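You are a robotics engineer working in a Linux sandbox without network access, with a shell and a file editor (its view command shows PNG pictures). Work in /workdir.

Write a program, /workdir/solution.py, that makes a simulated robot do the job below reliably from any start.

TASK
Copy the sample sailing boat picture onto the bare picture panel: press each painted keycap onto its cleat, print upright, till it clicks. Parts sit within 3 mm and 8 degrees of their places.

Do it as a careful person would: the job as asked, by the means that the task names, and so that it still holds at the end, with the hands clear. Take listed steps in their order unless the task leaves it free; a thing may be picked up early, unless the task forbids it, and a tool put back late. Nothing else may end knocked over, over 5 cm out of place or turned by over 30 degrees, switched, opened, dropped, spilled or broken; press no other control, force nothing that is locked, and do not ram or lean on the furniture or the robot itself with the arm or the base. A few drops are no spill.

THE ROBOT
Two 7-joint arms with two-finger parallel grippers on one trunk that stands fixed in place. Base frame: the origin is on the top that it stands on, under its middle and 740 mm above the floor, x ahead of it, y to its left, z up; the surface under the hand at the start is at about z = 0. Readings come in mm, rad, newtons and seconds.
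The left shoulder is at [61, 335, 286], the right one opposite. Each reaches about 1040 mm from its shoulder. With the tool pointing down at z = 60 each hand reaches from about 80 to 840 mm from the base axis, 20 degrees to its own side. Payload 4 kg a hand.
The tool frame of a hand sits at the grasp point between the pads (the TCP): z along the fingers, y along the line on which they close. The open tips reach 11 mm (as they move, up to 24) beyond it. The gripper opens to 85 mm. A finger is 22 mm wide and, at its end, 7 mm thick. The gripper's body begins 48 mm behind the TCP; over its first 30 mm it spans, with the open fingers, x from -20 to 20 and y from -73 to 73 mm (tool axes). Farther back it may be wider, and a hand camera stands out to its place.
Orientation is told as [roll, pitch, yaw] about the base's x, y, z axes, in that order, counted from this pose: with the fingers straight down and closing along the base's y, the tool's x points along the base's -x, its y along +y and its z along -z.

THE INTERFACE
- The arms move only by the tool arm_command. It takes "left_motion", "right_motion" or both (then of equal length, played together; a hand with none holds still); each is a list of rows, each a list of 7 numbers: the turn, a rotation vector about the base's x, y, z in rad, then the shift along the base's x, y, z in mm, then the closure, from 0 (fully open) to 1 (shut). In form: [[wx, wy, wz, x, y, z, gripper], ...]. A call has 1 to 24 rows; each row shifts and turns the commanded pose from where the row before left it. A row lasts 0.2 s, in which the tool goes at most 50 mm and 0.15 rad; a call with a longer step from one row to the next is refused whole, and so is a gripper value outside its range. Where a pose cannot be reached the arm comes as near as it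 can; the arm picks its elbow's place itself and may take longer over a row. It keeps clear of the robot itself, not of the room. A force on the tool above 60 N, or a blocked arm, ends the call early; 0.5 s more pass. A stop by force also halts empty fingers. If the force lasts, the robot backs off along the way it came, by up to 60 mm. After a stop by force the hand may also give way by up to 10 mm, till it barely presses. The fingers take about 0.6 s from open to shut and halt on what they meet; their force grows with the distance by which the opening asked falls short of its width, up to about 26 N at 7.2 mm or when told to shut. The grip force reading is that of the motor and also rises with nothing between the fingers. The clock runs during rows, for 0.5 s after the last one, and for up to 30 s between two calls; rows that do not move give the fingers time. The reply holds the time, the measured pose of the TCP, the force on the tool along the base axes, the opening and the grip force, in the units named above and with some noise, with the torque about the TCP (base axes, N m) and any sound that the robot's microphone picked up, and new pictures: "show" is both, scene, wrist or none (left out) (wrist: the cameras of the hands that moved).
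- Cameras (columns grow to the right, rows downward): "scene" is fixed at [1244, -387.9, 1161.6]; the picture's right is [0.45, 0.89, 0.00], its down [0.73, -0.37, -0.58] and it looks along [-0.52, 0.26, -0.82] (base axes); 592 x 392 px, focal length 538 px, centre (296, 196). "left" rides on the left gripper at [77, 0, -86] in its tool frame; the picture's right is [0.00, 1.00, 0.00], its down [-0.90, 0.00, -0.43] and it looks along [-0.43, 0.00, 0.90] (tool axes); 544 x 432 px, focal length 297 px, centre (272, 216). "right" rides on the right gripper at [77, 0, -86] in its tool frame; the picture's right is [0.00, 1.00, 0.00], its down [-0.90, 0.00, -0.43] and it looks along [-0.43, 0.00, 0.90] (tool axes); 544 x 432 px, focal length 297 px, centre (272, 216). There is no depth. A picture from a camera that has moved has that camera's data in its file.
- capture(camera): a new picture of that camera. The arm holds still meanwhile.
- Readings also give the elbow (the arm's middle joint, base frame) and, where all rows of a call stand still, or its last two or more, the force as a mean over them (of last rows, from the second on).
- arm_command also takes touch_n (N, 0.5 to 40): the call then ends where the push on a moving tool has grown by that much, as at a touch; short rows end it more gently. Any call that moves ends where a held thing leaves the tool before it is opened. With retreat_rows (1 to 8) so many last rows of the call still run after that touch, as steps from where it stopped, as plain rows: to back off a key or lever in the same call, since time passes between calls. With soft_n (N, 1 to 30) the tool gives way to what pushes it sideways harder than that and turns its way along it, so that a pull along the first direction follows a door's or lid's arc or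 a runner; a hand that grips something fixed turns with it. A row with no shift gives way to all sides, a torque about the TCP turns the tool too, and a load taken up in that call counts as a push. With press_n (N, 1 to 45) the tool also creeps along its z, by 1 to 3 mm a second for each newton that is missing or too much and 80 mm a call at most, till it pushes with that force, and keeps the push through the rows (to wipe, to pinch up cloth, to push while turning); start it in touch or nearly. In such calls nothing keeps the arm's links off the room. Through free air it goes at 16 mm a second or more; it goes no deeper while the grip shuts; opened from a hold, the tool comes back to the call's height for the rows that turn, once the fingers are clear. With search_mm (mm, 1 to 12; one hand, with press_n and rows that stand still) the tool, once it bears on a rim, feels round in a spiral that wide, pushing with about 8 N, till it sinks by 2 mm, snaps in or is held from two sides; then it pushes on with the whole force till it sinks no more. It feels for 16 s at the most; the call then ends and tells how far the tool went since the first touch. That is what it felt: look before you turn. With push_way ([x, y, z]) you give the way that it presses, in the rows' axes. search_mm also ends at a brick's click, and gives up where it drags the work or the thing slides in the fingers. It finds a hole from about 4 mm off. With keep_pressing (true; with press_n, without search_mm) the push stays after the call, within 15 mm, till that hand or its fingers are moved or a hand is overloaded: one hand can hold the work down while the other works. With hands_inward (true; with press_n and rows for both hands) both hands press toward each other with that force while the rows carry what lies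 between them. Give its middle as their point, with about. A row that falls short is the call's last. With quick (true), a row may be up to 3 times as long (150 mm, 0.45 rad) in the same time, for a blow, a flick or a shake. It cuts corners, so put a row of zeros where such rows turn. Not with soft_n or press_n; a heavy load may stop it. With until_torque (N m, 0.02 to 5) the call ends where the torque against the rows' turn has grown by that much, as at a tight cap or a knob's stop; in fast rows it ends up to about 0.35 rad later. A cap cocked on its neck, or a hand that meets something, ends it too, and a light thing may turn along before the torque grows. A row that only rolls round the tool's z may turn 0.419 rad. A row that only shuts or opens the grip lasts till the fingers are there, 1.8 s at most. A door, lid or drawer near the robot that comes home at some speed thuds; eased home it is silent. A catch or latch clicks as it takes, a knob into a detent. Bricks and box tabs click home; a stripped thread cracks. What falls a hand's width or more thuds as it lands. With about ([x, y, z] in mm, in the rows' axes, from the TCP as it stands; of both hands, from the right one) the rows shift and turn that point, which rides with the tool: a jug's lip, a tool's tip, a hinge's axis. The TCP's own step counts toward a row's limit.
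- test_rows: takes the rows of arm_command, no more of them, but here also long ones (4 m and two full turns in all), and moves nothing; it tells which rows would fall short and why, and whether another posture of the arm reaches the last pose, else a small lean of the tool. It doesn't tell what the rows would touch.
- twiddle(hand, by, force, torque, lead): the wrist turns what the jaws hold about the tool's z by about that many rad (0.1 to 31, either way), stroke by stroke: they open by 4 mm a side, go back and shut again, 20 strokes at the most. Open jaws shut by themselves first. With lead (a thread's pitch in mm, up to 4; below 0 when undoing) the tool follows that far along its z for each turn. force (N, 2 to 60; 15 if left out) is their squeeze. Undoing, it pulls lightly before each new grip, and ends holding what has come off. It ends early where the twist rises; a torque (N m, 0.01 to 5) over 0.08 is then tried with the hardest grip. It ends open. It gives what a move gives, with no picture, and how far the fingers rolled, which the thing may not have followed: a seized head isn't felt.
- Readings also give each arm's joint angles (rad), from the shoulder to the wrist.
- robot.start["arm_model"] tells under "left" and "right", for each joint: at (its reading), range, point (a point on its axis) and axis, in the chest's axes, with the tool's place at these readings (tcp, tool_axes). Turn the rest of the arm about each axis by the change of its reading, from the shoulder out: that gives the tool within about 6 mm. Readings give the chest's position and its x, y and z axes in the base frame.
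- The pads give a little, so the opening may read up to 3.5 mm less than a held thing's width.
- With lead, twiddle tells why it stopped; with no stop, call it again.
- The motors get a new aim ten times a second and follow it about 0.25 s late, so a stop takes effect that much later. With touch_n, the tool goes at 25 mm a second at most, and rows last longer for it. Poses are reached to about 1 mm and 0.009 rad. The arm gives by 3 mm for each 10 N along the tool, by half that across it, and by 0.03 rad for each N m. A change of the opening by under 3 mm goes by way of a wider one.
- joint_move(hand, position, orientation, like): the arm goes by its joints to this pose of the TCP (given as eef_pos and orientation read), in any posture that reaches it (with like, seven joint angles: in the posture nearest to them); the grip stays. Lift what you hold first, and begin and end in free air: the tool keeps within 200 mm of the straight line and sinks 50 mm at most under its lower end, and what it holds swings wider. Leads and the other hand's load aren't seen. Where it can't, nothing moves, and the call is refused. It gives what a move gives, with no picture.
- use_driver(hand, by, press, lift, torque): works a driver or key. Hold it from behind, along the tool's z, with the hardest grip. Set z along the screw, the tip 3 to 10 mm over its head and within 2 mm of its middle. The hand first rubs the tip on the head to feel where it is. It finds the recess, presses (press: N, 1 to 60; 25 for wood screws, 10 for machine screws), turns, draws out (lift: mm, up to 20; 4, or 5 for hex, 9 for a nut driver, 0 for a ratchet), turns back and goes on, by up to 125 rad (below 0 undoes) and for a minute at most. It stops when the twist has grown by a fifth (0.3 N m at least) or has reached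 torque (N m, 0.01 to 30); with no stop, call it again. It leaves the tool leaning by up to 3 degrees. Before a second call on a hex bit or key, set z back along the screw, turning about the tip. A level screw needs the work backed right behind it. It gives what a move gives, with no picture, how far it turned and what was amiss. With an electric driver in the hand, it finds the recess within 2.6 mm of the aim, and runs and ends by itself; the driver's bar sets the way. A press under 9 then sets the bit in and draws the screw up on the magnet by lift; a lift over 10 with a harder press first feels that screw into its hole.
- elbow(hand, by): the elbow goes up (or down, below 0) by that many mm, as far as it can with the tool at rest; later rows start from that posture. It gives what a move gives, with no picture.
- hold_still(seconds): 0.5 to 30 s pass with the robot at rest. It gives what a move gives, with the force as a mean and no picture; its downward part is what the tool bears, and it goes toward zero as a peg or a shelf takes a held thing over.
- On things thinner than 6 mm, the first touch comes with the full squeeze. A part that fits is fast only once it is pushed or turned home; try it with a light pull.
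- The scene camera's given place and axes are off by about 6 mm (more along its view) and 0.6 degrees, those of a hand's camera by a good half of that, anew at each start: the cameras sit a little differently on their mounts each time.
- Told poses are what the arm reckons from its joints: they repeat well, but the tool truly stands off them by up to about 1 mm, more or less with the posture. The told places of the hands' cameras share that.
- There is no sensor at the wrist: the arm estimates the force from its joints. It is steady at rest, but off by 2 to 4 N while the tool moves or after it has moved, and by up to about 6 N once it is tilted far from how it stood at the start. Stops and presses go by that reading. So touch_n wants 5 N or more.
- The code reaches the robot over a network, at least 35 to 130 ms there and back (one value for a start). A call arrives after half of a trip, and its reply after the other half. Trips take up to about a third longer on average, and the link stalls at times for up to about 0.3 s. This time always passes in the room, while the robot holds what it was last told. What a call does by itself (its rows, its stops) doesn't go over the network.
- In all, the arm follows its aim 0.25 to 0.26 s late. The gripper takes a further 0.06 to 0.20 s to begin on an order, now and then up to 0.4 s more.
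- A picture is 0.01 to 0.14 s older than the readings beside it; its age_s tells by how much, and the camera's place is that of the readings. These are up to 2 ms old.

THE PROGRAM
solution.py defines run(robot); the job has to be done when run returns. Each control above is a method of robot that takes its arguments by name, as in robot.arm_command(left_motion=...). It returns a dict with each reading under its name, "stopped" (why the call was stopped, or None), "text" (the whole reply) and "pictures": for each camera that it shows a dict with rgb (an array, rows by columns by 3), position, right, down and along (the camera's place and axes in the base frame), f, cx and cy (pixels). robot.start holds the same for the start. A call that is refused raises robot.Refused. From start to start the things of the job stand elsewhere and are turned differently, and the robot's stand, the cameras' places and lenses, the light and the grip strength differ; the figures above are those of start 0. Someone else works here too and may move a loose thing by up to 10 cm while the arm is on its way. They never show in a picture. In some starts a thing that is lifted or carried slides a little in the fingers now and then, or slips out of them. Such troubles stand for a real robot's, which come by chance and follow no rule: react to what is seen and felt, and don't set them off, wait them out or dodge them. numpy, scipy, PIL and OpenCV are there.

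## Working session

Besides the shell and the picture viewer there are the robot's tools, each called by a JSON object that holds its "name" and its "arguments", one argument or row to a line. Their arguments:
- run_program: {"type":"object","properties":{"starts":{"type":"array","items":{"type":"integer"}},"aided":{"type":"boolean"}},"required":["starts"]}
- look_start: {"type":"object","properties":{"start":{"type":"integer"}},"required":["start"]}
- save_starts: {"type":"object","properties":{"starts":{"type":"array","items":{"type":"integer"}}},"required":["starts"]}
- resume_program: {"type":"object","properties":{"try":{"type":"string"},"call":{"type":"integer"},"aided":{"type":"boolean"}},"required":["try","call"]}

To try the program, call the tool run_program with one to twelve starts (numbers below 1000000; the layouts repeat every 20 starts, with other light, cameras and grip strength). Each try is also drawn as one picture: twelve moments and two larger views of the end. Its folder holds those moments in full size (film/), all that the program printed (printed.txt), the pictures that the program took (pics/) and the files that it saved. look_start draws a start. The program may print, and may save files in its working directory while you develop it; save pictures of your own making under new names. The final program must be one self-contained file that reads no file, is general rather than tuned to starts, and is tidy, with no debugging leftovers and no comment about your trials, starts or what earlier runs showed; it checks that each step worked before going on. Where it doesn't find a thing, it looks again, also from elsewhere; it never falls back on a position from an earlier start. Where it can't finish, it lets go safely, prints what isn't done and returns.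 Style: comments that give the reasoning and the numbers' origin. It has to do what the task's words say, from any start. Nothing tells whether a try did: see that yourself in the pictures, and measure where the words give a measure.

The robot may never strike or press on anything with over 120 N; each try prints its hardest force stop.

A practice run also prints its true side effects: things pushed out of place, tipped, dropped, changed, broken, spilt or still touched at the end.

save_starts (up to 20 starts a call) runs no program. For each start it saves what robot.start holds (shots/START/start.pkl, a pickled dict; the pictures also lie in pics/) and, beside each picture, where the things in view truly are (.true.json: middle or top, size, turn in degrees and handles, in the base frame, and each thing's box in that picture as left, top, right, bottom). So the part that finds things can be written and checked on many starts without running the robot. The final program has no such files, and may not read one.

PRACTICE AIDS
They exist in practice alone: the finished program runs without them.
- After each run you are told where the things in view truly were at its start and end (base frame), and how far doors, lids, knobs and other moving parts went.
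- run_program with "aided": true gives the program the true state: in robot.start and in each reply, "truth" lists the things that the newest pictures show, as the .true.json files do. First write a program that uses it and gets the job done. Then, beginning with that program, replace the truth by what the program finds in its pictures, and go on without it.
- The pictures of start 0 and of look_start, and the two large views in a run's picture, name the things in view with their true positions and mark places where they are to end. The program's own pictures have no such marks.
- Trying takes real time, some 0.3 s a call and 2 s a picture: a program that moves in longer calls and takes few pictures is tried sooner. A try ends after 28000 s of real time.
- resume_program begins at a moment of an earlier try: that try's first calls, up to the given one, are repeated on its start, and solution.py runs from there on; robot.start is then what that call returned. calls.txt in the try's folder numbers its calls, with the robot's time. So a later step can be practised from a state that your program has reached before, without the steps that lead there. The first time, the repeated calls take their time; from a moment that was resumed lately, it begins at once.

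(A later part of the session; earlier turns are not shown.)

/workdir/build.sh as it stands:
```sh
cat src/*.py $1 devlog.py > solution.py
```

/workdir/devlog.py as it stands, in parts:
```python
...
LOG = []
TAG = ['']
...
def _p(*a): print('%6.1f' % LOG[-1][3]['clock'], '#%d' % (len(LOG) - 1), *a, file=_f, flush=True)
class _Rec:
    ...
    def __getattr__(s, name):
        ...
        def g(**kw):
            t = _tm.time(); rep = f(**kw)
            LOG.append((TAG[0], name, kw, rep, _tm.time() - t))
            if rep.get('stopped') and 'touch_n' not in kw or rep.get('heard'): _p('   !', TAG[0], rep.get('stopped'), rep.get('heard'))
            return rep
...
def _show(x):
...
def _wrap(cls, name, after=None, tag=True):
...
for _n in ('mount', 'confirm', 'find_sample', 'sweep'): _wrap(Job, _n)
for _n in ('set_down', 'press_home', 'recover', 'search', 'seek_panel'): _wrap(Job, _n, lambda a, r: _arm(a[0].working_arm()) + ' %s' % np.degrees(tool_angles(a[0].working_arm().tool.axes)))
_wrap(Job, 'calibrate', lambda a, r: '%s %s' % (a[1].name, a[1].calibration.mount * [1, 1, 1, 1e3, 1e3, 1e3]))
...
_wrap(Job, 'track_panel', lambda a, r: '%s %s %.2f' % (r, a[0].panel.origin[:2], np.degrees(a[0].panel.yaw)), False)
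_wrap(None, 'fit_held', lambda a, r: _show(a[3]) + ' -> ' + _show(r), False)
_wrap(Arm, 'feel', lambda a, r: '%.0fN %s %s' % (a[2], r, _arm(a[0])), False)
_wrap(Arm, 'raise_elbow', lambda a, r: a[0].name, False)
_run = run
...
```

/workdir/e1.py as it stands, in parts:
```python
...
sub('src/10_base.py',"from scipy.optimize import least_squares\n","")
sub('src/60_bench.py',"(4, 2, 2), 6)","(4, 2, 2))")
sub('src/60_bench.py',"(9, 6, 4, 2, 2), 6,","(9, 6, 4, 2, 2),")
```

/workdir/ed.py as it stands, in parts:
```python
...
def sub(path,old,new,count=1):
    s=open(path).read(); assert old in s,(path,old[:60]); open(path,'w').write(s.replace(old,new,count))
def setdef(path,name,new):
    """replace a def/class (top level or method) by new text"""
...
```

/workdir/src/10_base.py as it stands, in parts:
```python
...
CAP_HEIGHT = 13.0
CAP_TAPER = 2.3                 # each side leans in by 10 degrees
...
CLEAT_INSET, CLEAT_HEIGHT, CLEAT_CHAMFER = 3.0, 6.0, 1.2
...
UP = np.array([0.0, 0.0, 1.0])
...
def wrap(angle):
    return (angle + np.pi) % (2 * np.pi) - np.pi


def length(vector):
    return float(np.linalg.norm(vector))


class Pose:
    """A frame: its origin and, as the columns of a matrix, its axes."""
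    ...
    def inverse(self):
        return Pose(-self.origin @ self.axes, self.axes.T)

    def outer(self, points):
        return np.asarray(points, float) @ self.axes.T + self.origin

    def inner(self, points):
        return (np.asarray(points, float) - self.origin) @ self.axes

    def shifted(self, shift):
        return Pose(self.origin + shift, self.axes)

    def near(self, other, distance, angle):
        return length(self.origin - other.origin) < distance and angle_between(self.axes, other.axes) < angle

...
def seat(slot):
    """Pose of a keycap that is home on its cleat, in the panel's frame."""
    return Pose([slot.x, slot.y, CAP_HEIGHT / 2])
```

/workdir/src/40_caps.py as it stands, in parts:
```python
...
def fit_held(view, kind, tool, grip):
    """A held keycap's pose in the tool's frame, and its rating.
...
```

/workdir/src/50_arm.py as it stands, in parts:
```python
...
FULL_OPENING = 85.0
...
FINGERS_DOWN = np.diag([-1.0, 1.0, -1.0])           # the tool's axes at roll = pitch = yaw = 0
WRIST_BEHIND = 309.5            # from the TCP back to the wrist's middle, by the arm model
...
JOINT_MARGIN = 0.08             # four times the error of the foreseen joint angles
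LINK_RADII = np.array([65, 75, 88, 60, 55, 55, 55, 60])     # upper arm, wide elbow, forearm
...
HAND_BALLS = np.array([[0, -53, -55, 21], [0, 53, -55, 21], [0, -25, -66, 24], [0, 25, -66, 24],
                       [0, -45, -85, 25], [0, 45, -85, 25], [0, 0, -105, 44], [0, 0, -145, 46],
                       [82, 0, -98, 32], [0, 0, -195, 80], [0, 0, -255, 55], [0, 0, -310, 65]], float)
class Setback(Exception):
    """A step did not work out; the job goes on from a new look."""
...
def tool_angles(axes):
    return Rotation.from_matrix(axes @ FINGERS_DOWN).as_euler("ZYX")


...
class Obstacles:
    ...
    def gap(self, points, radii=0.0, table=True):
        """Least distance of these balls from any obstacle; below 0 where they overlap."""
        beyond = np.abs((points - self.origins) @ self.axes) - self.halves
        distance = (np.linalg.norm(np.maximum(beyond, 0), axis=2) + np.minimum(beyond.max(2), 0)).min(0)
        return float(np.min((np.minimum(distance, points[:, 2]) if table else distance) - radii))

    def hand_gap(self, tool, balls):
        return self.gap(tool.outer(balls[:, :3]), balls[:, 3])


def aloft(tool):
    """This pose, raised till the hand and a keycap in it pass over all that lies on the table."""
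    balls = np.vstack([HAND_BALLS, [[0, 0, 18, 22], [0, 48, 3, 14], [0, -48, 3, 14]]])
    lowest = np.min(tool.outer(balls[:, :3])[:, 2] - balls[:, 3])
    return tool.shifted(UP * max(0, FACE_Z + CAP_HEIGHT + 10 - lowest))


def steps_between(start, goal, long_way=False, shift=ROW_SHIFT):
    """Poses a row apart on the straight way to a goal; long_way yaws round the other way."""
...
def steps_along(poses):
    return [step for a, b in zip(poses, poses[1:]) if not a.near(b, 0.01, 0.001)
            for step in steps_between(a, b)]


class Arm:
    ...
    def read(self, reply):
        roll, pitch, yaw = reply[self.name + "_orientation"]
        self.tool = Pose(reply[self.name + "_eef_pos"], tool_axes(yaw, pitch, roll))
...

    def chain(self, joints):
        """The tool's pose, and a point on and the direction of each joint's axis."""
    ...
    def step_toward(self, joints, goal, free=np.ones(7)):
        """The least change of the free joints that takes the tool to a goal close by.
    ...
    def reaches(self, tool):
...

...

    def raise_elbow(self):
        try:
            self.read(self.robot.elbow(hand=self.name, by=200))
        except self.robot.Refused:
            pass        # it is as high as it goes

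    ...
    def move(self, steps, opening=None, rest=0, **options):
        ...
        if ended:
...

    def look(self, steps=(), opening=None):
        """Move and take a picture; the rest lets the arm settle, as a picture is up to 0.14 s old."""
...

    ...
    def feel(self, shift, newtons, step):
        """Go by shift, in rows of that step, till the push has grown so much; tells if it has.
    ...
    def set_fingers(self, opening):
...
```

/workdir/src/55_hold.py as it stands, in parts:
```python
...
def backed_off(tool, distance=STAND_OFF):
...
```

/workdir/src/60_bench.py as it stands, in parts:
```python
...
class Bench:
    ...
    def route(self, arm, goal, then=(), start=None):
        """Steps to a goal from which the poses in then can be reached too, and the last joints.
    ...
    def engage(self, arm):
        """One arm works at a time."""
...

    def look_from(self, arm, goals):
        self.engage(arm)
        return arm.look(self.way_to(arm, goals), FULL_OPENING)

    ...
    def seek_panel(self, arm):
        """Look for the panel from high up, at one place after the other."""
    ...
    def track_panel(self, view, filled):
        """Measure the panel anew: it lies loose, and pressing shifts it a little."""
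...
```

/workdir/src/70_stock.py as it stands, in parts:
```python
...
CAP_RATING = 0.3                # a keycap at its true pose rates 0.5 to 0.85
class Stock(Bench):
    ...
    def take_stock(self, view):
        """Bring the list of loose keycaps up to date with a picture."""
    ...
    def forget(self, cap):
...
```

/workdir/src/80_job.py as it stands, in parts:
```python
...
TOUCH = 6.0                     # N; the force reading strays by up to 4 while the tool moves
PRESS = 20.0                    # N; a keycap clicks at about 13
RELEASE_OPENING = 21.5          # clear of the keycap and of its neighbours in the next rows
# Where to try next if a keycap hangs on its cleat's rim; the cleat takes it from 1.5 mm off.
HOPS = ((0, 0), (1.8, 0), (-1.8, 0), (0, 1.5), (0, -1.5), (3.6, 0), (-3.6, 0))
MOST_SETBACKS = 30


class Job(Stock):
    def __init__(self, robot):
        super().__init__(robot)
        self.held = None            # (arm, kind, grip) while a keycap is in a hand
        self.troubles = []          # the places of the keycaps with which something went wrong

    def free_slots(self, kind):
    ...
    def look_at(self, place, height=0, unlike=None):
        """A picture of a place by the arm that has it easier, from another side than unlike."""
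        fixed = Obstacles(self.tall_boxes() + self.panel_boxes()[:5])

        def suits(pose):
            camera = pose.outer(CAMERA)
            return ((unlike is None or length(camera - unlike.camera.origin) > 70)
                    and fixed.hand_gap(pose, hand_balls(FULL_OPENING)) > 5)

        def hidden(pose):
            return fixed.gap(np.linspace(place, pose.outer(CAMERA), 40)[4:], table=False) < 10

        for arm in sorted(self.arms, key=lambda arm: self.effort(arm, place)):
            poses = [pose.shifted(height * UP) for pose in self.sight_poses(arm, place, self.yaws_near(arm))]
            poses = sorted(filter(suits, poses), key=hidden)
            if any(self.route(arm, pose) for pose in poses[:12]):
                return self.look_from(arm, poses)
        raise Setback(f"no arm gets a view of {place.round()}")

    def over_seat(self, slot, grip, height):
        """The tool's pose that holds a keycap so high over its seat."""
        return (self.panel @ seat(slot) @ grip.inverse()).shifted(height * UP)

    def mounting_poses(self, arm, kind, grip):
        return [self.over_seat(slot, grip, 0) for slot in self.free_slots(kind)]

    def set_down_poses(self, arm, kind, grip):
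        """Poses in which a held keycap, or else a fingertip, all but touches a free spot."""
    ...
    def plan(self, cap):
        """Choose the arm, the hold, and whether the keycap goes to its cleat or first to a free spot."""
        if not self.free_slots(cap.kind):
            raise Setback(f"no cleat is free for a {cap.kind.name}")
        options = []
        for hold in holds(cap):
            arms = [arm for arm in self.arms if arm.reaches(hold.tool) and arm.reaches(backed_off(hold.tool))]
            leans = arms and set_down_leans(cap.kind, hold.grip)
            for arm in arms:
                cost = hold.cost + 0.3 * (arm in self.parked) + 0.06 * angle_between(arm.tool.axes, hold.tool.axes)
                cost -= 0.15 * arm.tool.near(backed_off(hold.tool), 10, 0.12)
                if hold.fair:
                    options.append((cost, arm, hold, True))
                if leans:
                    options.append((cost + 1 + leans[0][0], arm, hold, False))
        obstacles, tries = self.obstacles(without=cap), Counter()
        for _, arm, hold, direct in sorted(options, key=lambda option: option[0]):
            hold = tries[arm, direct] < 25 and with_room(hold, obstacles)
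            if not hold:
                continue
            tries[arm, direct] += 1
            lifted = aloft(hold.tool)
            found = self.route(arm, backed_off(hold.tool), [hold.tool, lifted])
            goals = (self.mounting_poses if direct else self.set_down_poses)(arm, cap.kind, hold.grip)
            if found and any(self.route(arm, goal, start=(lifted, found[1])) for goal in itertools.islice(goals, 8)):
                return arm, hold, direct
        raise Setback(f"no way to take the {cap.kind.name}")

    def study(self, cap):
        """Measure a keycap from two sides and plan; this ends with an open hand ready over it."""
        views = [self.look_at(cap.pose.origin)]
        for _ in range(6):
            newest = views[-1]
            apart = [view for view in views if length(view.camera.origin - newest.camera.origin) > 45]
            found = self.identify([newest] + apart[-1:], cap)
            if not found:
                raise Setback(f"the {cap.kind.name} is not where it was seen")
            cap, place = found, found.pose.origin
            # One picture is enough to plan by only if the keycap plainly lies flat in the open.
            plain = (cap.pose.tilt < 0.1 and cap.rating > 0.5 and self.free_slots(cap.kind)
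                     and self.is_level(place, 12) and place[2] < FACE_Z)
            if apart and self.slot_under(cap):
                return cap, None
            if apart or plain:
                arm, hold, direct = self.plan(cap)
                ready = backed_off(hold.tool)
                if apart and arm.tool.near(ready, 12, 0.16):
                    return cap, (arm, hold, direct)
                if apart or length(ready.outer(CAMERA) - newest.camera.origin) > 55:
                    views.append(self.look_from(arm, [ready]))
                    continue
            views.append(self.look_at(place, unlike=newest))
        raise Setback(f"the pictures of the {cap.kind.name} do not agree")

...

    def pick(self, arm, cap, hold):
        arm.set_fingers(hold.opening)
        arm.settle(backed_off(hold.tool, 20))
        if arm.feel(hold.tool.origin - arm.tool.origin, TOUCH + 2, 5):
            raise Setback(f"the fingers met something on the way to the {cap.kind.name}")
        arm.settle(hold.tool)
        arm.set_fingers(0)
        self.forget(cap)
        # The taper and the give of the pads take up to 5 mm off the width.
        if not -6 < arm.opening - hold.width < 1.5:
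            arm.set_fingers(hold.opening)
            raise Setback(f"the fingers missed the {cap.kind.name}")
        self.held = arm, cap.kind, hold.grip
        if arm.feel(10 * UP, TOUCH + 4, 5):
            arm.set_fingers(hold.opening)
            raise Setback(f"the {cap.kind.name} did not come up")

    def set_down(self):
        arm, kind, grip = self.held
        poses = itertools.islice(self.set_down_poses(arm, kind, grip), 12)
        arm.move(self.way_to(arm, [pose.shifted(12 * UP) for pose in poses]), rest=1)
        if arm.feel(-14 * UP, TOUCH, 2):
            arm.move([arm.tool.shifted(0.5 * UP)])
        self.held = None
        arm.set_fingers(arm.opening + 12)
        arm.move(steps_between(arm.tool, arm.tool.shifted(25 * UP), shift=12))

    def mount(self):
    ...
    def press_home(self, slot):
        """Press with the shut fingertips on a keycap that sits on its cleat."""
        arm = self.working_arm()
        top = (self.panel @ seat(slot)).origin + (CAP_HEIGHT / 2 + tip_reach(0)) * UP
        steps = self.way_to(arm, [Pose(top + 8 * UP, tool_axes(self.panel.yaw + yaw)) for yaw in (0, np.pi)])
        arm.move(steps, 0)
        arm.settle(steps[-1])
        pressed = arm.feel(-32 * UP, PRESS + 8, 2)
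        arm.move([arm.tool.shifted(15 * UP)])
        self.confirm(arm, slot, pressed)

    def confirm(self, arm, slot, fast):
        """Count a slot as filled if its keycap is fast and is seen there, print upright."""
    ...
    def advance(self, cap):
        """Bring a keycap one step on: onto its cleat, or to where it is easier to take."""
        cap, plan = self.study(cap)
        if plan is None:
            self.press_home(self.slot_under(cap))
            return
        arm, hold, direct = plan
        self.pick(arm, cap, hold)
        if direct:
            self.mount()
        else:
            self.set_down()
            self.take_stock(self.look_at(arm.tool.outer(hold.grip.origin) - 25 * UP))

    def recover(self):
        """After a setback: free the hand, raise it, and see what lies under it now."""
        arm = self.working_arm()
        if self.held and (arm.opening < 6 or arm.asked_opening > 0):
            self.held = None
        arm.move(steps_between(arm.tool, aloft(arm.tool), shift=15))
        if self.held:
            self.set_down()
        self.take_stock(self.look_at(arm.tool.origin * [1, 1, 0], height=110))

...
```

```bash
cd /workdir && python - <<'EOF'
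from ed import *
p='src/50_arm.py'
setdef(p,'swivel',''); setdef(p,'raise_elbow','')
setdef(p,'foresee','''
    def slack(self, joints, room):
        """How far each joint is from its margin (in 0.01 rad), and the arm and the hand from the room."""
        tool, points, _ = self.chain(joints)
        ends = np.minimum(joints - self.limits[:, 0], self.limits[:, 1] - joints)
        links = np.vstack([np.linspace(points[1], points[3], 6)[3:], np.linspace(points[3], points[5], 6)[1:]])
        return np.r_[100 * (ends - JOINT_MARGIN), room.gap(links, LINK_RADII), room.hand_gap(tool, HAND_BALLS)]

    def foresee(self, steps, room, joints):
        """The joints after these steps, or None if they meet a joint's end or the room."""
        least = np.minimum(self.slack(joints, room) - 1, 0)         # it may leave a tight spot
        for step in steps:
            for _ in range(2):
                change = self.step_toward(joints, step)
                if np.abs(change).max() > 0.6:      # near a singular posture
                    return None
                joints = joints + change
            if np.abs(change).max() > 0.1 or np.any(self.slack(joints, room) < least):
                return None
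        return joints

    def postures(self, goal):
        """Joints for a pose: first with the elbow straight up, then swung aside by the third joint."""
        out = goal.outer([0, 0, -WRIST_BEHIND]) - self.shoulder
        heading = np.arctan2(out[1], out[0]) * np.sign(self.model_axes[0, 2])
        joints = np.array([heading, 0.6, 0, 1.5, 0, 1.0, 0])
        for swing in (0, 0.3, -0.3, 0.6, -0.6, 0.9, -0.9):
            joints[2] = swing
            for _ in range(40):
                change = self.step_toward(joints, goal, free=np.arange(7) != 2)
                joints = wrap(joints + change / max(1, np.abs(change).max() / 0.4))
                if np.abs(change).max() < 1e-3:
                    flipped = wrap(joints * [1, 1, 1, 1, 1, -1, 1] + [0, 0, 0, 0, np.pi, 0, np.pi])
                    yield from sorted((joints.copy(), flipped), key=lambda angles: abs(angles[4]))
                    break

    def can_swing(self, postures, room):
        """Whether the joints can run straight from each of these postures to the next."""
        least = np.minimum(self.slack(postures[0], room) - 1, 0)
        for a, b in zip(postures, postures[1:]):
            for joints in np.linspace(a, b, 3 + int(np.abs(b - a).max() / 0.1)):
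                tool = self.chain(joints)[0]
                if np.any(self.slack(joints, room) < least) or not aloft(tool).near(tool, 5, 1):
                    return False
        return True

    def swing(self, joints):
        """Go to a posture by the joints, which is slow but undoes any twist; tells if it went."""
        tool = self.chain(joints)[0]
        try:
            reply = self.robot.joint_move(hand=self.name, position=tool.origin.tolist(), like=joints.tolist(),
                                          orientation=tool_angles(tool.axes)[::-1].tolist())
        except self.robot.Refused:
            return False
        self.read(reply)
        if reply["stopped"]:
            raise Setback(f"the {self.name} arm stopped: {reply['stopped']}")
        return True
''')
setdef(p,'settle','''
    def settle(self, goal):
        """Go to a goal close by and take out the mm or so by which the arm misses its aim.

        It overshoots small moves by half a mm, so only a part of each miss is ordered.
        """
        self.move(steps_between(self.tool, goal, shift=20), rest=1)
        for _ in range(3):
            miss = goal.origin - self.tool.origin
            if length(miss[:2]) < 0.6 and self.tool.near(goal, 1.5, 0.015):
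                break
            self.move([goal.shifted(-0.35 * miss)], rest=1)
''')
p='src/60_bench.py'
setdef(p,'route','''
    def posture(self, arm, goal, then=()):
        """Joints that hold the hand aloft over a goal and can go on to it and beyond; or None."""
        room = self.room(arm)
        poses = [aloft(goal), goal, *then]
        if not all(arm.reaches(pose) and room.hand_gap(pose, HAND_BALLS) > 0 for pose in poses):
            return None
        return next((joints for joints in arm.postures(poses[0]) if arm.slack(joints, room).min() > 6
                     and arm.foresee(steps_along(poses), room, joints) is not None), None)

    def straight_way(self, arm, goal, then):
        """Steps up, across and down to a goal, if they leave the arm in an easy posture."""
        first, last = aloft(arm.tool), aloft(goal)
        ways = [steps_along([arm.tool, first]) + steps_between(first, last, long_way) + steps_along([last, goal])
                for long_way in (False, True)]
        if arm.tool.near(goal, 15, 0.25):
            ways.insert(0, steps_between(arm.tool, goal))
        for steps in ways:
            joints = arm.foresee(steps + steps_along([goal, *then]), self.room(arm), arm.joints)
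            if joints is not None and abs(joints[2]) < max(1.0, abs(arm.joints[2]) + 0.1):
                return steps
        return None

    def swing_to(self, arm, posture):
        """Get into a posture: directly, from higher up, or by way of the middle of the bench."""
        room = self.room(arm)
        hubs = [next(arm.postures(Pose([x, y * arm.side, z], FINGERS_DOWN)))
                for x, y, z in ((470, 60, 200), (330, 150, 260), (440, 200, 400))]
        for hub, rise in itertools.product([None] + hubs, (5, 35, 80)):
            steps = steps_between(arm.tool, aloft(arm.tool).shifted(rise * UP))
            start = arm.foresee(steps, room, arm.joints)
            if start is None:
                continue
            # The hand's turn may be made before the hub, after it, or half and half.
            paths = [[posture]] if hub is None else [
                [np.r_[hub[:6], start[6] + part * (posture[6] - start[6])], posture] for part in (0.5, 0, 1)]
            for path in paths:
                if arm.can_swing([start, *path], room):
                    arm.move(steps)
                    if all(arm.swing(joints) for joints in path):
                        return True
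                    break
        return False
''')
setdef(p,'way_to','''
    def way_to(self, arm, goals, then=()):
        """Steps to the first of these goals that the arm can get to, and from there through then.

        Where there is no straight way, the arm first swings over the goal by its joints.
        """
        for goal in itertools.islice(goals, 12):
            steps = arm.reaches(goal) and self.straight_way(arm, goal, then)
            if steps:
                return steps
            posture = self.posture(arm, goal, then)
            if posture is not None and self.swing_to(arm, posture):
                return steps_between(arm.tool, goal)
        raise Setback(f"no way for the {arm.name} arm")
''')
setdef(p,'look_from','''
    def look_from(self, arm, goals, then=()):
        self.engage(arm)
        return arm.look(self.way_to(arm, goals, then), FULL_OPENING)
''')
p='src/80_job.py'
sub(p,'any(self.route(arm, pose) for pose in poses[:12])','any(self.posture(arm, pose) is not None for pose in poses[:12])')
sub(p,'''            lifted = aloft(hold.tool)
            found = self.route(arm, backed_off(hold.tool), [hold.tool, lifted])
''','''            if self.posture(arm, backed_off(hold.tool), [hold.tool, aloft(hold.tool)]) is None:
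                continue
''')
sub(p,'if found and any(self.route(arm, goal, start=(lifted, found[1])) for goal','if any(self.posture(arm, goal) is not None for goal')
sub(p,'self.look_from(arm, [ready]))','self.look_from(arm, [ready], [hold.tool, aloft(hold.tool)]))')
setdef(p,'pick','''
    def pick(self, arm, cap, hold):
        arm.move(steps_between(arm.tool, backed_off(hold.tool)), hold.opening, rest=2)
        if arm.feel(hold.tool.origin - arm.tool.origin, TOUCH + 2, 5):
            raise Setback(f"the fingers met something on the way to the {cap.kind.name}")
        if not arm.tool.near(hold.tool, 1.2, 0.03):
            arm.settle(hold.tool)
        arm.set_fingers(0)
        self.forget(cap)
        # The taper and the give of the pads take up to 5 mm off the width.
        if not -6 < arm.opening - hold.width < 1.5:
            arm.set_fingers(hold.opening)
            raise Setback(f"the fingers missed the {cap.kind.name}")
        # The fingers centre the keycap between them; any other miss of the hand stays in the grip.
        grip = Pose(arm.tool.inner(hold.tool.outer(hold.grip.origin)) * [1, 0, 1], hold.grip.axes)
        self.held = Held(arm, cap.kind, grip, arm.opening)
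        if arm.feel(10 * UP, TOUCH + 4, 5):
            self.let_go(hold.opening)
            raise Setback(f"the {cap.kind.name} did not come up")

    def let_go(self, opening):
        arm, self.held = self.held.arm, None
        arm.set_fingers(opening)
        arm.move(steps_between(arm.tool, arm.tool.shifted(22 * UP), shift=12))
''')
setdef(p,'set_down','''
    def set_down(self):
        """Put the held keycap on a free spot, if it can be with its print up; gives the spot."""
        arm, kind, grip, _ = self.held
        arm.move(self.way_to(arm, (pose.shifted(12 * UP) for pose in self.set_down_poses(arm, kind, grip))), rest=1)
        arm.feel(-14 * UP, TOUCH, 2)
        place = arm.tool.outer(grip.origin)
        self.let_go(arm.opening + 12)
        return place
''')
setdef(p,'mount','''
    def carry_to_panel(self):
        """Bring the held keycap over a free cleat and measure both there; gives that slot."""
        arm, kind, grip, first_opening = self.held
        for _ in range(3):
            poses = [pose.shifted(25 * UP) for pose in self.mounting_poses(arm, kind, grip)]
            view = arm.look(self.way_to(arm, poses))
            if self.track_panel(view, self.filled):
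                break
            self.seek_panel(arm)
        else:
            raise Setback("the panel could not be measured")
        # If it has slid down in the fingers, its taper has let them shut further.
        slid = max(first_opening - arm.opening - 0.1, 0) * CAP_HEIGHT / (2 * CAP_TAPER)
        grip, rating = fit_held(view, kind, arm.tool, grip @ Pose([0, 0, -slid]))
        if rating < CAP_RATING:
            raise Setback(f"the {kind.name} does not sit in the fingers as it should")
        self.held = Held(arm, kind, grip, arm.opening)
        return min(self.free_slots(kind),
                   key=lambda slot: length(self.over_seat(slot, grip).origin - arm.tool.origin))

    def mount(self):
        """Ease the held keycap onto a free cleat and press till it clicks."""
        slot = self.carry_to_panel()
        arm, kind, grip, _ = self.held
        clicks = arm.clicks
        for hop in HOPS:
            home = self.over_seat(slot, grip).shifted(self.panel.axes[:, :2] @ hop)
            arm.settle(home.shifted((CLEAT_HEIGHT + 3) * UP))
            arm.feel(-(CLEAT_HEIGHT + 10) * UP, TOUCH + 2, 1.5)
            if arm.clicks > clicks or arm.tool.origin[2] - home.origin[2] < CLEAT_HEIGHT / 2:
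                break
            arm.move([arm.tool.shifted(4 * UP)])
        else:
            raise Setback(f"the {kind.name} does not go onto its cleat")
        for newtons in PRESSES:
            if arm.clicks == clicks:
                arm.feel(-newtons * GIVE * UP, newtons, 2)
        self.let_go(RELEASE_OPENING)
        self.confirm(arm, slot, arm.clicks > clicks)
''')
setdef(p,'over_seat','''
    def over_seat(self, slot, grip):
        """The tool's pose that holds a keycap home on its cleat."""
        return self.panel @ seat(slot) @ grip.inverse()
''')
sub(p,'self.over_seat(slot, grip, 0)','self.over_seat(slot, grip)')
sub(p,'PRESS = 20.0                    # N; a keycap clicks at about 13\n','''PRESSES = (26.0, 35.0)          # N; a keycap clicks at 13 to 25
GIVE = 0.75                     # mm a newton that the arm has to be ordered into a press
''')
sub(p,'''MOST_SETBACKS = 30
''','''MOST_SETBACKS = 30

Held = namedtuple("Held", "arm kind grip opening")
''')
sub(p,"self.held = None            # (arm, kind, grip) while a keycap is in a hand","self.held = None")
sub(p,"arm.feel(-32 * UP, PRESS + 8, 2)","arm.feel(-(8 + PRESSES[-1] * GIVE) * UP, PRESSES[-1], 2)")
sub(p,'''            self.set_down()
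            self.take_stock(self.look_at(arm.tool.outer(hold.grip.origin) - 25 * UP))''','''            self.take_stock(self.look_at(self.set_down()))''')
sub(p,"if self.held and (arm.opening < 6 or arm.asked_opening > 0):","if self.held and arm.opening < 6:")
sub('devlog.py',"_wrap(Arm, 'raise_elbow', lambda a, r: a[0].name, False)","_wrap(Arm, 'swing', lambda a, r: '%s %s %s' % (a[0].name, r, a[1]), False)")
sub('devlog.py',"_wrap(None, 'fit_held', lambda a, r: _show(a[3]) + ' -> ' + _show(r), False)",'''def _true(T):
    tr = LOG[-1][3].get('truth') or []
    t = min(tr, key=lambda t: length(T.outer([0, 0, 22]) - t['centre']), default=None)
    return ' TRUE %s tilt %s' % (T.inner(t['centre']), t['tilt']) if t and length(T.outer([0, 0, 22]) - t['centre']) < 15 else ''
_wrap(None, 'fit_held', lambda a, r: _show(a[3]) + ' -> ' + _show(r) + _true(a[2]), False)''')
sub('devlog.py',"_p('   !', TAG[0], rep.get('stopped'), rep.get('heard'))","_p('   !', TAG[0], '' if 'as was asked' in str(rep.get('stopped')) else rep.get('stopped'), rep.get('heard'))")
sub('devlog.py',"rep.get('stopped') and 'touch_n' not in kw","rep.get('stopped') and 'as was asked' not in rep['stopped']")
EOF
export OMP_NUM_THREADS=1; python t11.py 0123 > o0.txt 2>&1 & python t11.py 4567 > o1.txt 2>&1; wait; cat o0.txt o1.txt | cut -c1-140; sh build.sh; rm -rf runs/00[2389]_* runs/010_* runs/005_start3
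```

```text
start15 19 missing {'red Caps': 1} extra {'red R': 1} minr 0.46 [0.98 1.03 8.24 8.24] 5s
    blue Back [868. -44.  16.] tilt 0 right [-15. -37.   0.] w 18 c 0.65 [ 0.   -0.65  0.  ] 0.2s
    red R [486. 130.   8.] tilt 100 left [103.  54.  -0.] w 18 c 0.38 [ 0.19 -0.7   0.  ] 0.4s
    white Enter [701. 128.   8.] tilt 100 left [80. 54. -0.] w 37 c 0.38 [ 0.19 -0.7   0.  ] 0.3s
    white W [ 840. -101.   16.] tilt 0 right [-12. -29.   0.] w 18 c 0.50 [ 0.  -0.5  0. ] 0.1s
_start3 19 missing {} extra {} minr 0.47 [1.17 1.19 1.41 1.49] 5s
    blue Back [873.  30.  16.] tilt 0 left [-32. -29.   0.] w 18 c 0.65 [ 0.  -0.5  0. ] 0.1s
    blue Back [ 478. -129.    6.] tilt 0 left [ 17. -20.  -0.] w 18 c 0.50 True 0.6s
    brown X [ 434. -146.    7.] tilt 180 left [-50. -37.   0.] w 18 c 0.26 [3.01 0.75 0.  ] 0.3s
_start1 19 missing {} extra {} minr 0.44 [3.66 4.43 7.23 7.45] 4s
    red Caps [ 571. -128.    8.] tilt 100 left [-63. -11. -10.] w 13 c 0.38 [ 3.35 -0.2   0.  ] 2.1s
    no way to take the red R [ 530. -120.    6.] 0 8.9s
start13 19 missing {} extra {} minr 0.46 [1.15 1.15 1.31 1.52] 5s
    blue Back [833. -11.  16.] tilt 0 right [ 18. -29.   0.] w 37 c 0.50 [ 0.  -0.5  0. ] 0.1s
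    brown space bar [786.  35.  16.] tilt 0 right [ 79. -37.   0.] w 18 c 0.65 [ 0.   -0.65  0.  ] 0.1s
    white Enter [809. -84.  16.] tilt 0 right [ 46. -20.   0.] w 37 c 0.35 [ 0.   -0.35  0.  ] 0.1s
start14 19 missing {} extra {} minr 0.41 [1.72 1.91 2.32 9.43] 7s
start16 19 missing {} extra {} minr 0.52 [1.1  1.18 1.32 2.78] 5s
    blue Back [817.  77.  16.] tilt 0 left [-43. -20.   0.] w 37 c 0.35 [ 0.   -0.35  0.  ] 0.1s
    white Enter [868.  51.  16.] tilt 0 left [ 16. -37.   0.] w 37 c 0.65 [ 0.   -0.65  0.  ] 0.1s
    red Caps [ 371. -131.    8.] tilt 100 left [ 75. -29.   0.] w 37 c 0.20 [0.79 0.85 0.  ] 0.3s
_start7 19 missing {} extra {} minr 0.48 [1.77 2.18 4.64 6.42] 5s
    brown space bar [871.  14.  16.] tilt 0 right [-118.   46.    0.] w 18 c 1.62 [0.  0.8 0. ] 0.1s
    white W [846. 145.   8.] tilt 100 left [146.  54.   0.] w 18 c 0.38 [ 0.19 -0.7   0.  ] 0.1s
    blue Back [533. 118.   6.] tilt 0 left [-78. -29.  -0.] w 37 c 0.95 [ 0.  -0.5  0. ] 6.7s
    white Enter [818.  26.  16.] tilt 0 right [  1. -29.  -0.] w 37 c 0.50 [ 0.  -0.5  0. ] 0.1s
_start8 19 missing {} extra {} minr 0.44 [1.94 2.34 2.81 3.84] 4s
    blue Back [867. -99.  16.] tilt 0 right [ 22. -29.  -0.] w 18 c 0.50 [ 0.  -0.5  0. ] 0.1s
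    red Caps [512. 124.   8.] tilt 100 right [-58. -29.  -0.] w 37 c 0.35 [ 3.  -0.5  0. ] 1.9s
    red R [814.  56.  16.] tilt 0 left [-21. -20.   0.] w 18 c 0.35 [ 0.   -0.35  0.  ] 0.1s
    white W [870.  60.  16.] tilt 0 right [ 31. -37.   0.] w 18 c 0.65 [ 0.   -0.65  0.  ] 0.1s
    white Enter [840. -47.  16.] tilt 0 right [-24. -37.  -0.] w 18 c 0.65 [ 0.   -0.65  0.  ] 0.1s
```

{"name": "run_program", "arguments": {
  "starts": [0,1,3,7,15,8],
  "aided": true
}}

```text
start 0: the program ran to its end; ended at 1122 s after 494 calls; force stops 0; side effects: none; picture: runs/011_start0/film.png
truly, at the start (base frame, mm): bare picture panel middle [520.0, 70.0, 23.0], turned 0.0 degrees; wide painted keycap middle [587.0, -102.0, 16.0], turned 38.0 degrees; wide painted keycap middle [174.0, 55.0, 16.0], turned 75.0 degrees; wide painted keycap middle [686.0, 100.0, 16.0], turned 149.0 degrees; long painted keycap middle [867.0, -90.0, 16.0], turned -90.0 degrees; long painted keycap middle [727.0, -90.0, 16.0], turned -123.0 degrees; painted space bar middle [277.0, 157.0, 16.0], turned -95.0 degrees; square painted keycap middle [763.0, 114.0, 16.0], turned 27.0 degrees; square painted keycap middle [770.0, -209.0, 7.0], turned 28.0 degrees; wide painted keycap middle [389.0, -169.0, 7.0], turned 50.0 degrees; wide painted keycap middle [767.0, 51.0, 16.0], turned 139.0 degrees; wide painted keycap middle [308.0, -159.0, 7.0], turned 179.0 degrees; square painted keycap middle [767.0, 201.0, 16.0], turned -153.0 degrees; wide painted keycap middle [365.0, -21.0, 16.0], turned 93.0 degrees; square painted keycap middle [295.0, 36.0, 16.0], turned 165.0 degrees; wide painted keycap middle [234.0, -257.0, 7.0], turned 73.0 degrees
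truly, at the end (base frame, mm): bare picture panel middle [519.0, 75.0, 23.0], turned 0.0 degrees; wide painted keycap middle [518.0, -27.0, 39.0], turned -2.0 degrees; wide painted keycap middle [461.0, -26.0, 38.0], turned 0.0 degrees; wide painted keycap middle [575.0, -27.0, 38.0], turned -1.0 degrees; long painted keycap middle [545.0, 2.0, 38.0], turned 0.0 degrees; long painted keycap middle [491.0, 2.0, 38.0], turned 0.0 degrees; painted space bar middle [518.0, 31.0, 38.0], turned 180.0 degrees; square painted keycap middle [588.0, 31.0, 38.0], turned -1.0 degrees; square painted keycap middle [448.0, 32.0, 38.0], turned 0.0 degrees; wide painted keycap middle [582.0, 60.0, 39.0], turned 0.0 degrees; wide painted keycap middle [543.0, 118.0, 39.0], turned 0.0 degrees; wide painted keycap middle [494.0, 60.0, 38.0], turned 0.0 degrees; square painted keycap middle [504.0, 118.0, 38.0], turned 0.0 degrees; wide painted keycap middle [543.0, 60.0, 38.0], turned -2.0 degrees; square painted keycap middle [573.0, 89.0, 38.0], turned 0.0 degrees; wide painted keycap middle [494.0, 89.0, 38.0], turned 0.0 degrees
Setback: the red R did not click.
Setback: the white W does not sit in the fingers as it should.
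Setback: the white W does not sit in the fingers as it should.
Setback: the white W does not sit in the fingers as it should.
Setback: the white W did not click.
Setback: the white W is not where it was seen.
Setback: the white W is not where it was seen.
Setback: the white W is not where it was seen.
Setback: the white W is not where it was seen.
Setback: the white W is not where it was seen.
Setback: the white W is not where it was seen.
Setback: the white W is not where it was seen.
Setback: the white W is not where it was seen.
Setback: the white W is not where it was seen.
Setback: the white W is not where it was seen.
Setback: the white W is not where it was seen.
Setback: the white W is not where it was seen.
Setback: the white W is not where it was seen.
Setback: the white W is not where it was seen.
Setback: the white W is not where it was seen.
Setback: the white W is not where it was seen.
Setback: the white W is not where it was seen.
Setback: the white W is not where it was seen.
Setback: the white W is not where it was seen.
Setback: the white W is not where it was seen.
Setback: the white W is not where it was seen.
Setback: the white W is not where it was seen.
Setback: the white W is not where it was seen.
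Setback: the white W is not where it was seen.
Done: all keycaps are clicked on.
real 1532 s, in calls 1441 s

start 1: the program ran to its end; ended at 831 s after 355 calls; force stops 0; side effects: none; picture: runs/011_start1/film.png
truly, at the start (base frame, mm): bare picture panel middle [527.0, 66.0, 23.0], turned 0.0 degrees; wide painted keycap middle [746.0, -6.0, 16.0], turned 18.0 degrees; wide painted keycap middle [408.0, -118.0, 15.0], turned -85.0 degrees; wide painted keycap middle [732.0, 181.0, 16.0], turned -80.0 degrees; long painted keycap middle [719.0, -126.0, 13.0], turned -97.0 degrees; long painted keycap middle [827.0, -51.0, 16.0], turned -171.0 degrees; painted space bar middle [214.0, -133.0, 13.0], turned -81.0 degrees; square painted keycap middle [688.0, -229.0, 7.0], turned 107.0 degrees; square painted keycap middle [445.0, -167.0, 7.0], turned 18.0 degrees; wide painted keycap middle [271.0, -168.0, 7.0], turned -74.0 degrees; wide painted keycap middle [705.0, 126.0, 16.0], turned -59.0 degrees; wide painted keycap middle [183.0, 32.0, 16.0], turned -156.0 degrees; square painted keycap middle [526.0, -122.0, 12.0], turned -141.0 degrees; wide painted keycap middle [224.0, 118.0, 16.0], turned -39.0 degrees; square painted keycap middle [233.0, 60.0, 16.0], turned 132.0 degrees; wide painted keycap middle [570.0, -128.0, 12.0], turned 119.0 degrees
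truly, at the end (base frame, mm): bare picture panel middle [527.0, 63.0, 23.0], turned 0.0 degrees; wide painted keycap middle [583.0, -39.0, 38.0], turned -1.0 degrees; wide painted keycap middle [469.0, -38.0, 38.0], turned 0.0 degrees; wide painted keycap middle [526.0, -38.0, 38.0], turned 0.0 degrees; long painted keycap middle [500.0, -9.0, 39.0], turned 0.0 degrees; long painted keycap middle [553.0, -9.0, 38.0], turned -1.0 degrees; painted space bar middle [527.0, 20.0, 38.0], turned 180.0 degrees; square painted keycap middle [597.0, 19.0, 38.0], turned 0.0 degrees; square painted keycap middle [457.0, 20.0, 38.0], turned -1.0 degrees; wide painted keycap middle [590.0, 48.0, 38.0], turned 0.0 degrees; wide painted keycap middle [552.0, 78.0, 39.0], turned 0.0 degrees; wide painted keycap middle [502.0, 49.0, 39.0], turned -1.0 degrees; square painted keycap middle [512.0, 107.0, 38.0], turned -1.0 degrees; wide painted keycap middle [551.0, 49.0, 38.0], turned 0.0 degrees; square painted keycap middle [581.0, 77.0, 38.0], turned 0.0 degrees; wide painted keycap middle [502.0, 78.0, 38.0], turned 0.0 degrees
Setback: the red R did not click.
Setback: the white W does not sit in the fingers as it should.
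Done: all keycaps are clicked on.
real 1195 s, in calls 1127 s

start 3: the program ran to its end; ended at 920 s after 408 calls; force stops 0; side effects: boat key3 is still touched; picture: runs/011_start3/film.png
truly, at the start (base frame, mm): bare picture panel middle [520.0, 70.0, 23.0], turned 0.0 degrees; wide painted keycap middle [479.0, -130.0, 7.0], turned 17.0 degrees; wide painted keycap middle [245.0, -246.0, 7.0], turned 6.0 degrees; wide painted keycap middle [873.0, 29.0, 16.0], turned 149.0 degrees; long painted keycap middle [790.0, 14.0, 16.0], turned 163.0 degrees; long painted keycap middle [709.0, 15.0, 16.0], turned -66.0 degrees; painted space bar middle [361.0, 113.0, 16.0], turned -102.0 degrees; square painted keycap middle [434.0, -147.0, 7.0], turned -142.0 degrees; square painted keycap middle [775.0, -193.0, 7.0], turned -170.0 degrees; wide painted keycap middle [364.0, 208.0, 16.0], turned -162.0 degrees; wide painted keycap middle [814.0, 120.0, 16.0], turned -57.0 degrees; wide painted keycap middle [534.0, -203.0, 7.0], turned -83.0 degrees; square painted keycap middle [755.0, 184.0, 16.0], turned -88.0 degrees; wide painted keycap middle [268.0, -98.0, 16.0], turned 20.0 degrees; square painted keycap middle [304.0, 168.0, 16.0], turned -134.0 degrees; wide painted keycap middle [381.0, -177.0, 7.0], turned -45.0 degrees
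truly, at the end (base frame, mm): bare picture panel middle [521.0, 72.0, 23.0], turned 0.0 degrees; wide painted keycap middle [464.0, -30.0, 38.0], turned -1.0 degrees; wide painted keycap middle [521.0, -30.0, 38.0], turned 0.0 degrees; wide painted keycap middle [873.0, 29.0, 16.0], turned 149.0 degrees; long painted keycap middle [791.0, 15.0, 230.0], turned 163.0 degrees; long painted keycap middle [494.0, -1.0, 38.0], turned 0.0 degrees; painted space bar middle [526.0, 31.0, 41.0], turned 177.0 degrees; square painted keycap middle [434.0, -147.0, 7.0], turned -142.0 degrees; square painted keycap middle [451.0, 28.0, 38.0], turned 1.0 degrees; wide painted keycap middle [546.0, 57.0, 38.0], turned 0.0 degrees; wide painted keycap middle [546.0, 115.0, 38.0], turned 0.0 degrees; wide painted keycap middle [496.0, 86.0, 38.0], turned 0.0 degrees; square painted keycap middle [506.0, 115.0, 38.0], turned 0.0 degrees; wide painted keycap middle [584.0, 57.0, 38.0], turned 0.0 degrees; square painted keycap middle [199.0, -156.0, 7.0], turned 0.0 degrees; wide painted keycap middle [496.0, 57.0, 38.0], turned 0.0 degrees
Setback: the white W does not sit in the fingers as it should.
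Setback: the white W does not sit in the fingers as it should.
Setback: the white W does not sit in the fingers as it should.
Setback: the white W does not sit in the fingers as it should.
Setback: the white Enter does not sit in the fingers as it should.
Setback: the brown space bar did not click.
Setback: the brown space bar is not seen in its place.
Setback: the brown X is not seen in its place.
Setback: the brown X is not where it was seen.
Setback: no way for the left arm.
Setback: the white Enter does not sit in the fingers as it should.
Setback: no way for the left arm.
Setback: no way for the left arm.
Setback: no way for the left arm.
Setback: no way for the left arm.
Setback: no way for the left arm.
Setback: no way for the left arm.
Setback: no way for the left arm.
Setback: no way for the left arm.
Setback: no way for the left arm.
Setback: no way for the left arm.
Setback: no way for the left arm.
Setback: no way for the left arm.
Setback: no way for the left arm.
Setback: no way for the left arm.
Setback: no way for the left arm.
Setback: no way for the left arm.
Setback: no way for the left arm.
Setback: no way for the left arm.
Setback: no way for the left arm.
Cannot go on: no way for the left arm.
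Not done: blue Back, brown Shift, brown X, brown space bar, brown X, white W, white W
real 1275 s, in calls 1188 s

start 7: the program ran to its end; ended at 1126 s after 466 calls; force stops 0; side effects: none; picture: runs/011_start7/film.png
truly, at the start (base frame, mm): bare picture panel middle [519.0, -71.0, 23.0], turned -180.0 degrees; wide painted keycap middle [530.0, 119.0, 12.0], turned 23.0 degrees; wide painted keycap middle [684.0, 103.0, 16.0], turned -77.0 degrees; wide painted keycap middle [287.0, -74.0, 16.0], turned 135.0 degrees; long painted keycap middle [438.0, 162.0, 7.0], turned -170.0 degrees; long painted keycap middle [236.0, 132.0, 11.0], turned 68.0 degrees; painted space bar middle [872.0, 15.0, 16.0], turned -86.0 degrees; square painted keycap middle [373.0, 48.0, 16.0], turned -31.0 degrees; square painted keycap middle [283.0, 105.0, 16.0], turned -126.0 degrees; wide painted keycap middle [816.0, 25.0, 16.0], turned 91.0 degrees; wide painted keycap middle [205.0, -21.0, 16.0], turned -109.0 degrees; wide painted keycap middle [538.0, 203.0, 7.0], turned 31.0 degrees; square painted keycap middle [324.0, -163.0, 16.0], turned 167.0 degrees; wide painted keycap middle [820.0, 76.0, 16.0], turned 6.0 degrees; square painted keycap middle [847.0, 145.0, 8.0], turned 54.0 degrees; wide painted keycap middle [822.0, 208.0, 7.0], turned -137.0 degrees
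truly, at the end (base frame, mm): bare picture panel middle [517.0, -72.0, 23.0], turned -180.0 degrees; wide painted keycap middle [517.0, 29.0, 38.0], turned -179.0 degrees; wide painted keycap middle [460.0, 29.0, 38.0], turned -180.0 degrees; wide painted keycap middle [574.0, 29.0, 38.0], turned -179.0 degrees; long painted keycap middle [490.0, 0.0, 39.0], turned 180.0 degrees; long painted keycap middle [544.0, 0.0, 39.0], turned 180.0 degrees; painted space bar middle [517.0, -29.0, 38.0], turned 0.0 degrees; square painted keycap middle [447.0, -29.0, 38.0], turned -180.0 degrees; square painted keycap middle [587.0, -29.0, 38.0], turned -180.0 degrees; wide painted keycap middle [493.0, -116.0, 39.0], turned -179.0 degrees; wide painted keycap middle [493.0, -58.0, 39.0], turned 180.0 degrees; wide painted keycap middle [542.0, -58.0, 39.0], turned -180.0 degrees; square painted keycap middle [572.0, -58.0, 38.0], turned 180.0 degrees; wide painted keycap middle [493.0, -87.0, 39.0], turned -180.0 degrees; square painted keycap middle [503.0, -145.0, 38.0], turned -180.0 degrees; wide painted keycap middle [542.0, -87.0, 38.0], turned -179.0 degrees
Setback: the red R does not go onto its cleat.
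Setback: the left arm stopped: stopped (left hand): the held thing left the tool; the commanded pose is now the measured one.
Setback: the left arm stopped: stopped in row 14 (left hand): the held thing left the tool; the commanded pose is now the measured one.
Done: all keycaps are clicked on.
real 1554 s, in calls 1471 s

start 15: the program ran to its end; ended at 1025 s after 417 calls; force stops 0; side effects: none; picture: runs/011_start15/film.png
truly, at the start (base frame, mm): bare picture panel middle [530.0, -70.0, 23.0], turned -180.0 degrees; wide painted keycap middle [195.0, -69.0, 16.0], turned 33.0 degrees; wide painted keycap middle [868.0, -45.0, 16.0], turned 165.0 degrees; wide painted keycap middle [351.0, 146.0, 7.0], turned 165.0 degrees; long painted keycap middle [215.0, 127.0, 12.0], turned 130.0 degrees; long painted keycap middle [321.0, -179.0, 16.0], turned -170.0 degrees; painted space bar middle [777.0, 78.0, 16.0], turned -75.0 degrees; square painted keycap middle [502.0, 249.0, 7.0], turned -20.0 degrees; square painted keycap middle [548.0, 221.0, 7.0], turned 134.0 degrees; wide painted keycap middle [701.0, 128.0, 8.0], turned 169.0 degrees; wide painted keycap middle [363.0, -128.0, 16.0], turned 47.0 degrees; wide painted keycap middle [598.0, 252.0, 7.0], turned -60.0 degrees; square painted keycap middle [264.0, -18.0, 16.0], turned 114.0 degrees; wide painted keycap middle [571.0, 103.0, 16.0], turned 149.0 degrees; square painted keycap middle [840.0, -102.0, 16.0], turned -11.0 degrees; wide painted keycap middle [478.0, 128.0, 8.0], turned -170.0 degrees
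truly, at the end (base frame, mm): bare picture panel middle [529.0, -70.0, 23.0], turned 180.0 degrees; wide painted keycap middle [586.0, 32.0, 38.0], turned -180.0 degrees; wide painted keycap middle [472.0, 32.0, 38.0], turned -180.0 degrees; wide painted keycap middle [529.0, 32.0, 38.0], turned 180.0 degrees; long painted keycap middle [502.0, 3.0, 39.0], turned -180.0 degrees; long painted keycap middle [556.0, 3.0, 39.0], turned 180.0 degrees; painted space bar middle [529.0, -26.0, 38.0], turned 0.0 degrees; square painted keycap middle [599.0, -26.0, 38.0], turned -180.0 degrees; square painted keycap middle [459.0, -26.0, 38.0], turned 180.0 degrees; wide painted keycap middle [504.0, -113.0, 38.0], turned 180.0 degrees; wide painted keycap middle [504.0, -55.0, 39.0], turned -179.0 degrees; wide painted keycap middle [554.0, -55.0, 39.0], turned 180.0 degrees; square painted keycap middle [583.0, -55.0, 38.0], turned -180.0 degrees; wide painted keycap middle [466.0, -55.0, 38.0], turned 180.0 degrees; square painted keycap middle [514.0, -142.0, 38.0], turned -180.0 degrees; wide painted keycap middle [554.0, -84.0, 38.0], turned 180.0 degrees
Setback: no way to take the brown space bar.
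Setback: no way for the left arm.
Setback: no way for the left arm.
Setback: no way for the left arm.
Setback: no way for the left arm.
Done: all keycaps are clicked on.
real 1310 s, in calls 1230 s

start 8: the program ran to its end; ended at 1188 s after 537 calls; force stops 0; side effects: none; picture: runs/011_start8/film.png
truly, at the start (base frame, mm): bare picture panel middle [530.0, -70.0, 23.0], turned -180.0 degrees; wide painted keycap middle [570.0, 169.0, 7.0], turned 120.0 degrees; wide painted keycap middle [867.0, -99.0, 16.0], turned 22.0 degrees; wide painted keycap middle [448.0, 158.0, 7.0], turned -59.0 degrees; long painted keycap middle [203.0, -110.0, 16.0], turned -48.0 degrees; long painted keycap middle [178.0, 79.0, 16.0], turned -143.0 degrees; painted space bar middle [754.0, -162.0, 16.0], turned -139.0 degrees; square painted keycap middle [242.0, -178.0, 16.0], turned -7.0 degrees; square painted keycap middle [298.0, 208.0, 7.0], turned 162.0 degrees; wide painted keycap middle [841.0, -49.0, 16.0], turned 156.0 degrees; wide painted keycap middle [367.0, 50.0, 16.0], turned -8.0 degrees; wide painted keycap middle [637.0, 203.0, 7.0], turned 75.0 degrees; square painted keycap middle [382.0, -105.0, 16.0], turned 147.0 degrees; wide painted keycap middle [756.0, 156.0, 7.0], turned 18.0 degrees; square painted keycap middle [871.0, 57.0, 16.0], turned -147.0 degrees; wide painted keycap middle [511.0, 126.0, 11.0], turned 29.0 degrees
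truly, at the end (base frame, mm): bare picture panel middle [529.0, -70.0, 23.0], turned -180.0 degrees; wide painted keycap middle [528.0, 31.0, 38.0], turned -180.0 degrees; wide painted keycap middle [471.0, 31.0, 38.0], turned -180.0 degrees; wide painted keycap middle [585.0, 31.0, 38.0], turned -180.0 degrees; long painted keycap middle [555.0, 3.0, 38.0], turned 180.0 degrees; long painted keycap middle [502.0, 2.0, 39.0], turned -180.0 degrees; painted space bar middle [529.0, -27.0, 38.0], turned 0.0 degrees; square painted keycap middle [459.0, -27.0, 38.0], turned -180.0 degrees; square painted keycap middle [599.0, -26.0, 38.0], turned -180.0 degrees; wide painted keycap middle [504.0, -114.0, 38.0], turned -180.0 degrees; wide painted keycap middle [465.0, -56.0, 38.0], turned -180.0 degrees; wide painted keycap middle [553.0, -56.0, 38.0], turned 180.0 degrees; square painted keycap middle [583.0, -56.0, 38.0], turned 180.0 degrees; wide painted keycap middle [504.0, -85.0, 38.0], turned -180.0 degrees; square painted keycap middle [514.0, -143.0, 38.0], turned -180.0 degrees; wide painted keycap middle [554.0, -85.0, 39.0], turned 180.0 degrees
Setback: no way for the right arm.
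Setback: no way for the right arm.
Done: all keycaps are clicked on.
real 1667 s, in calls 1572 s
```

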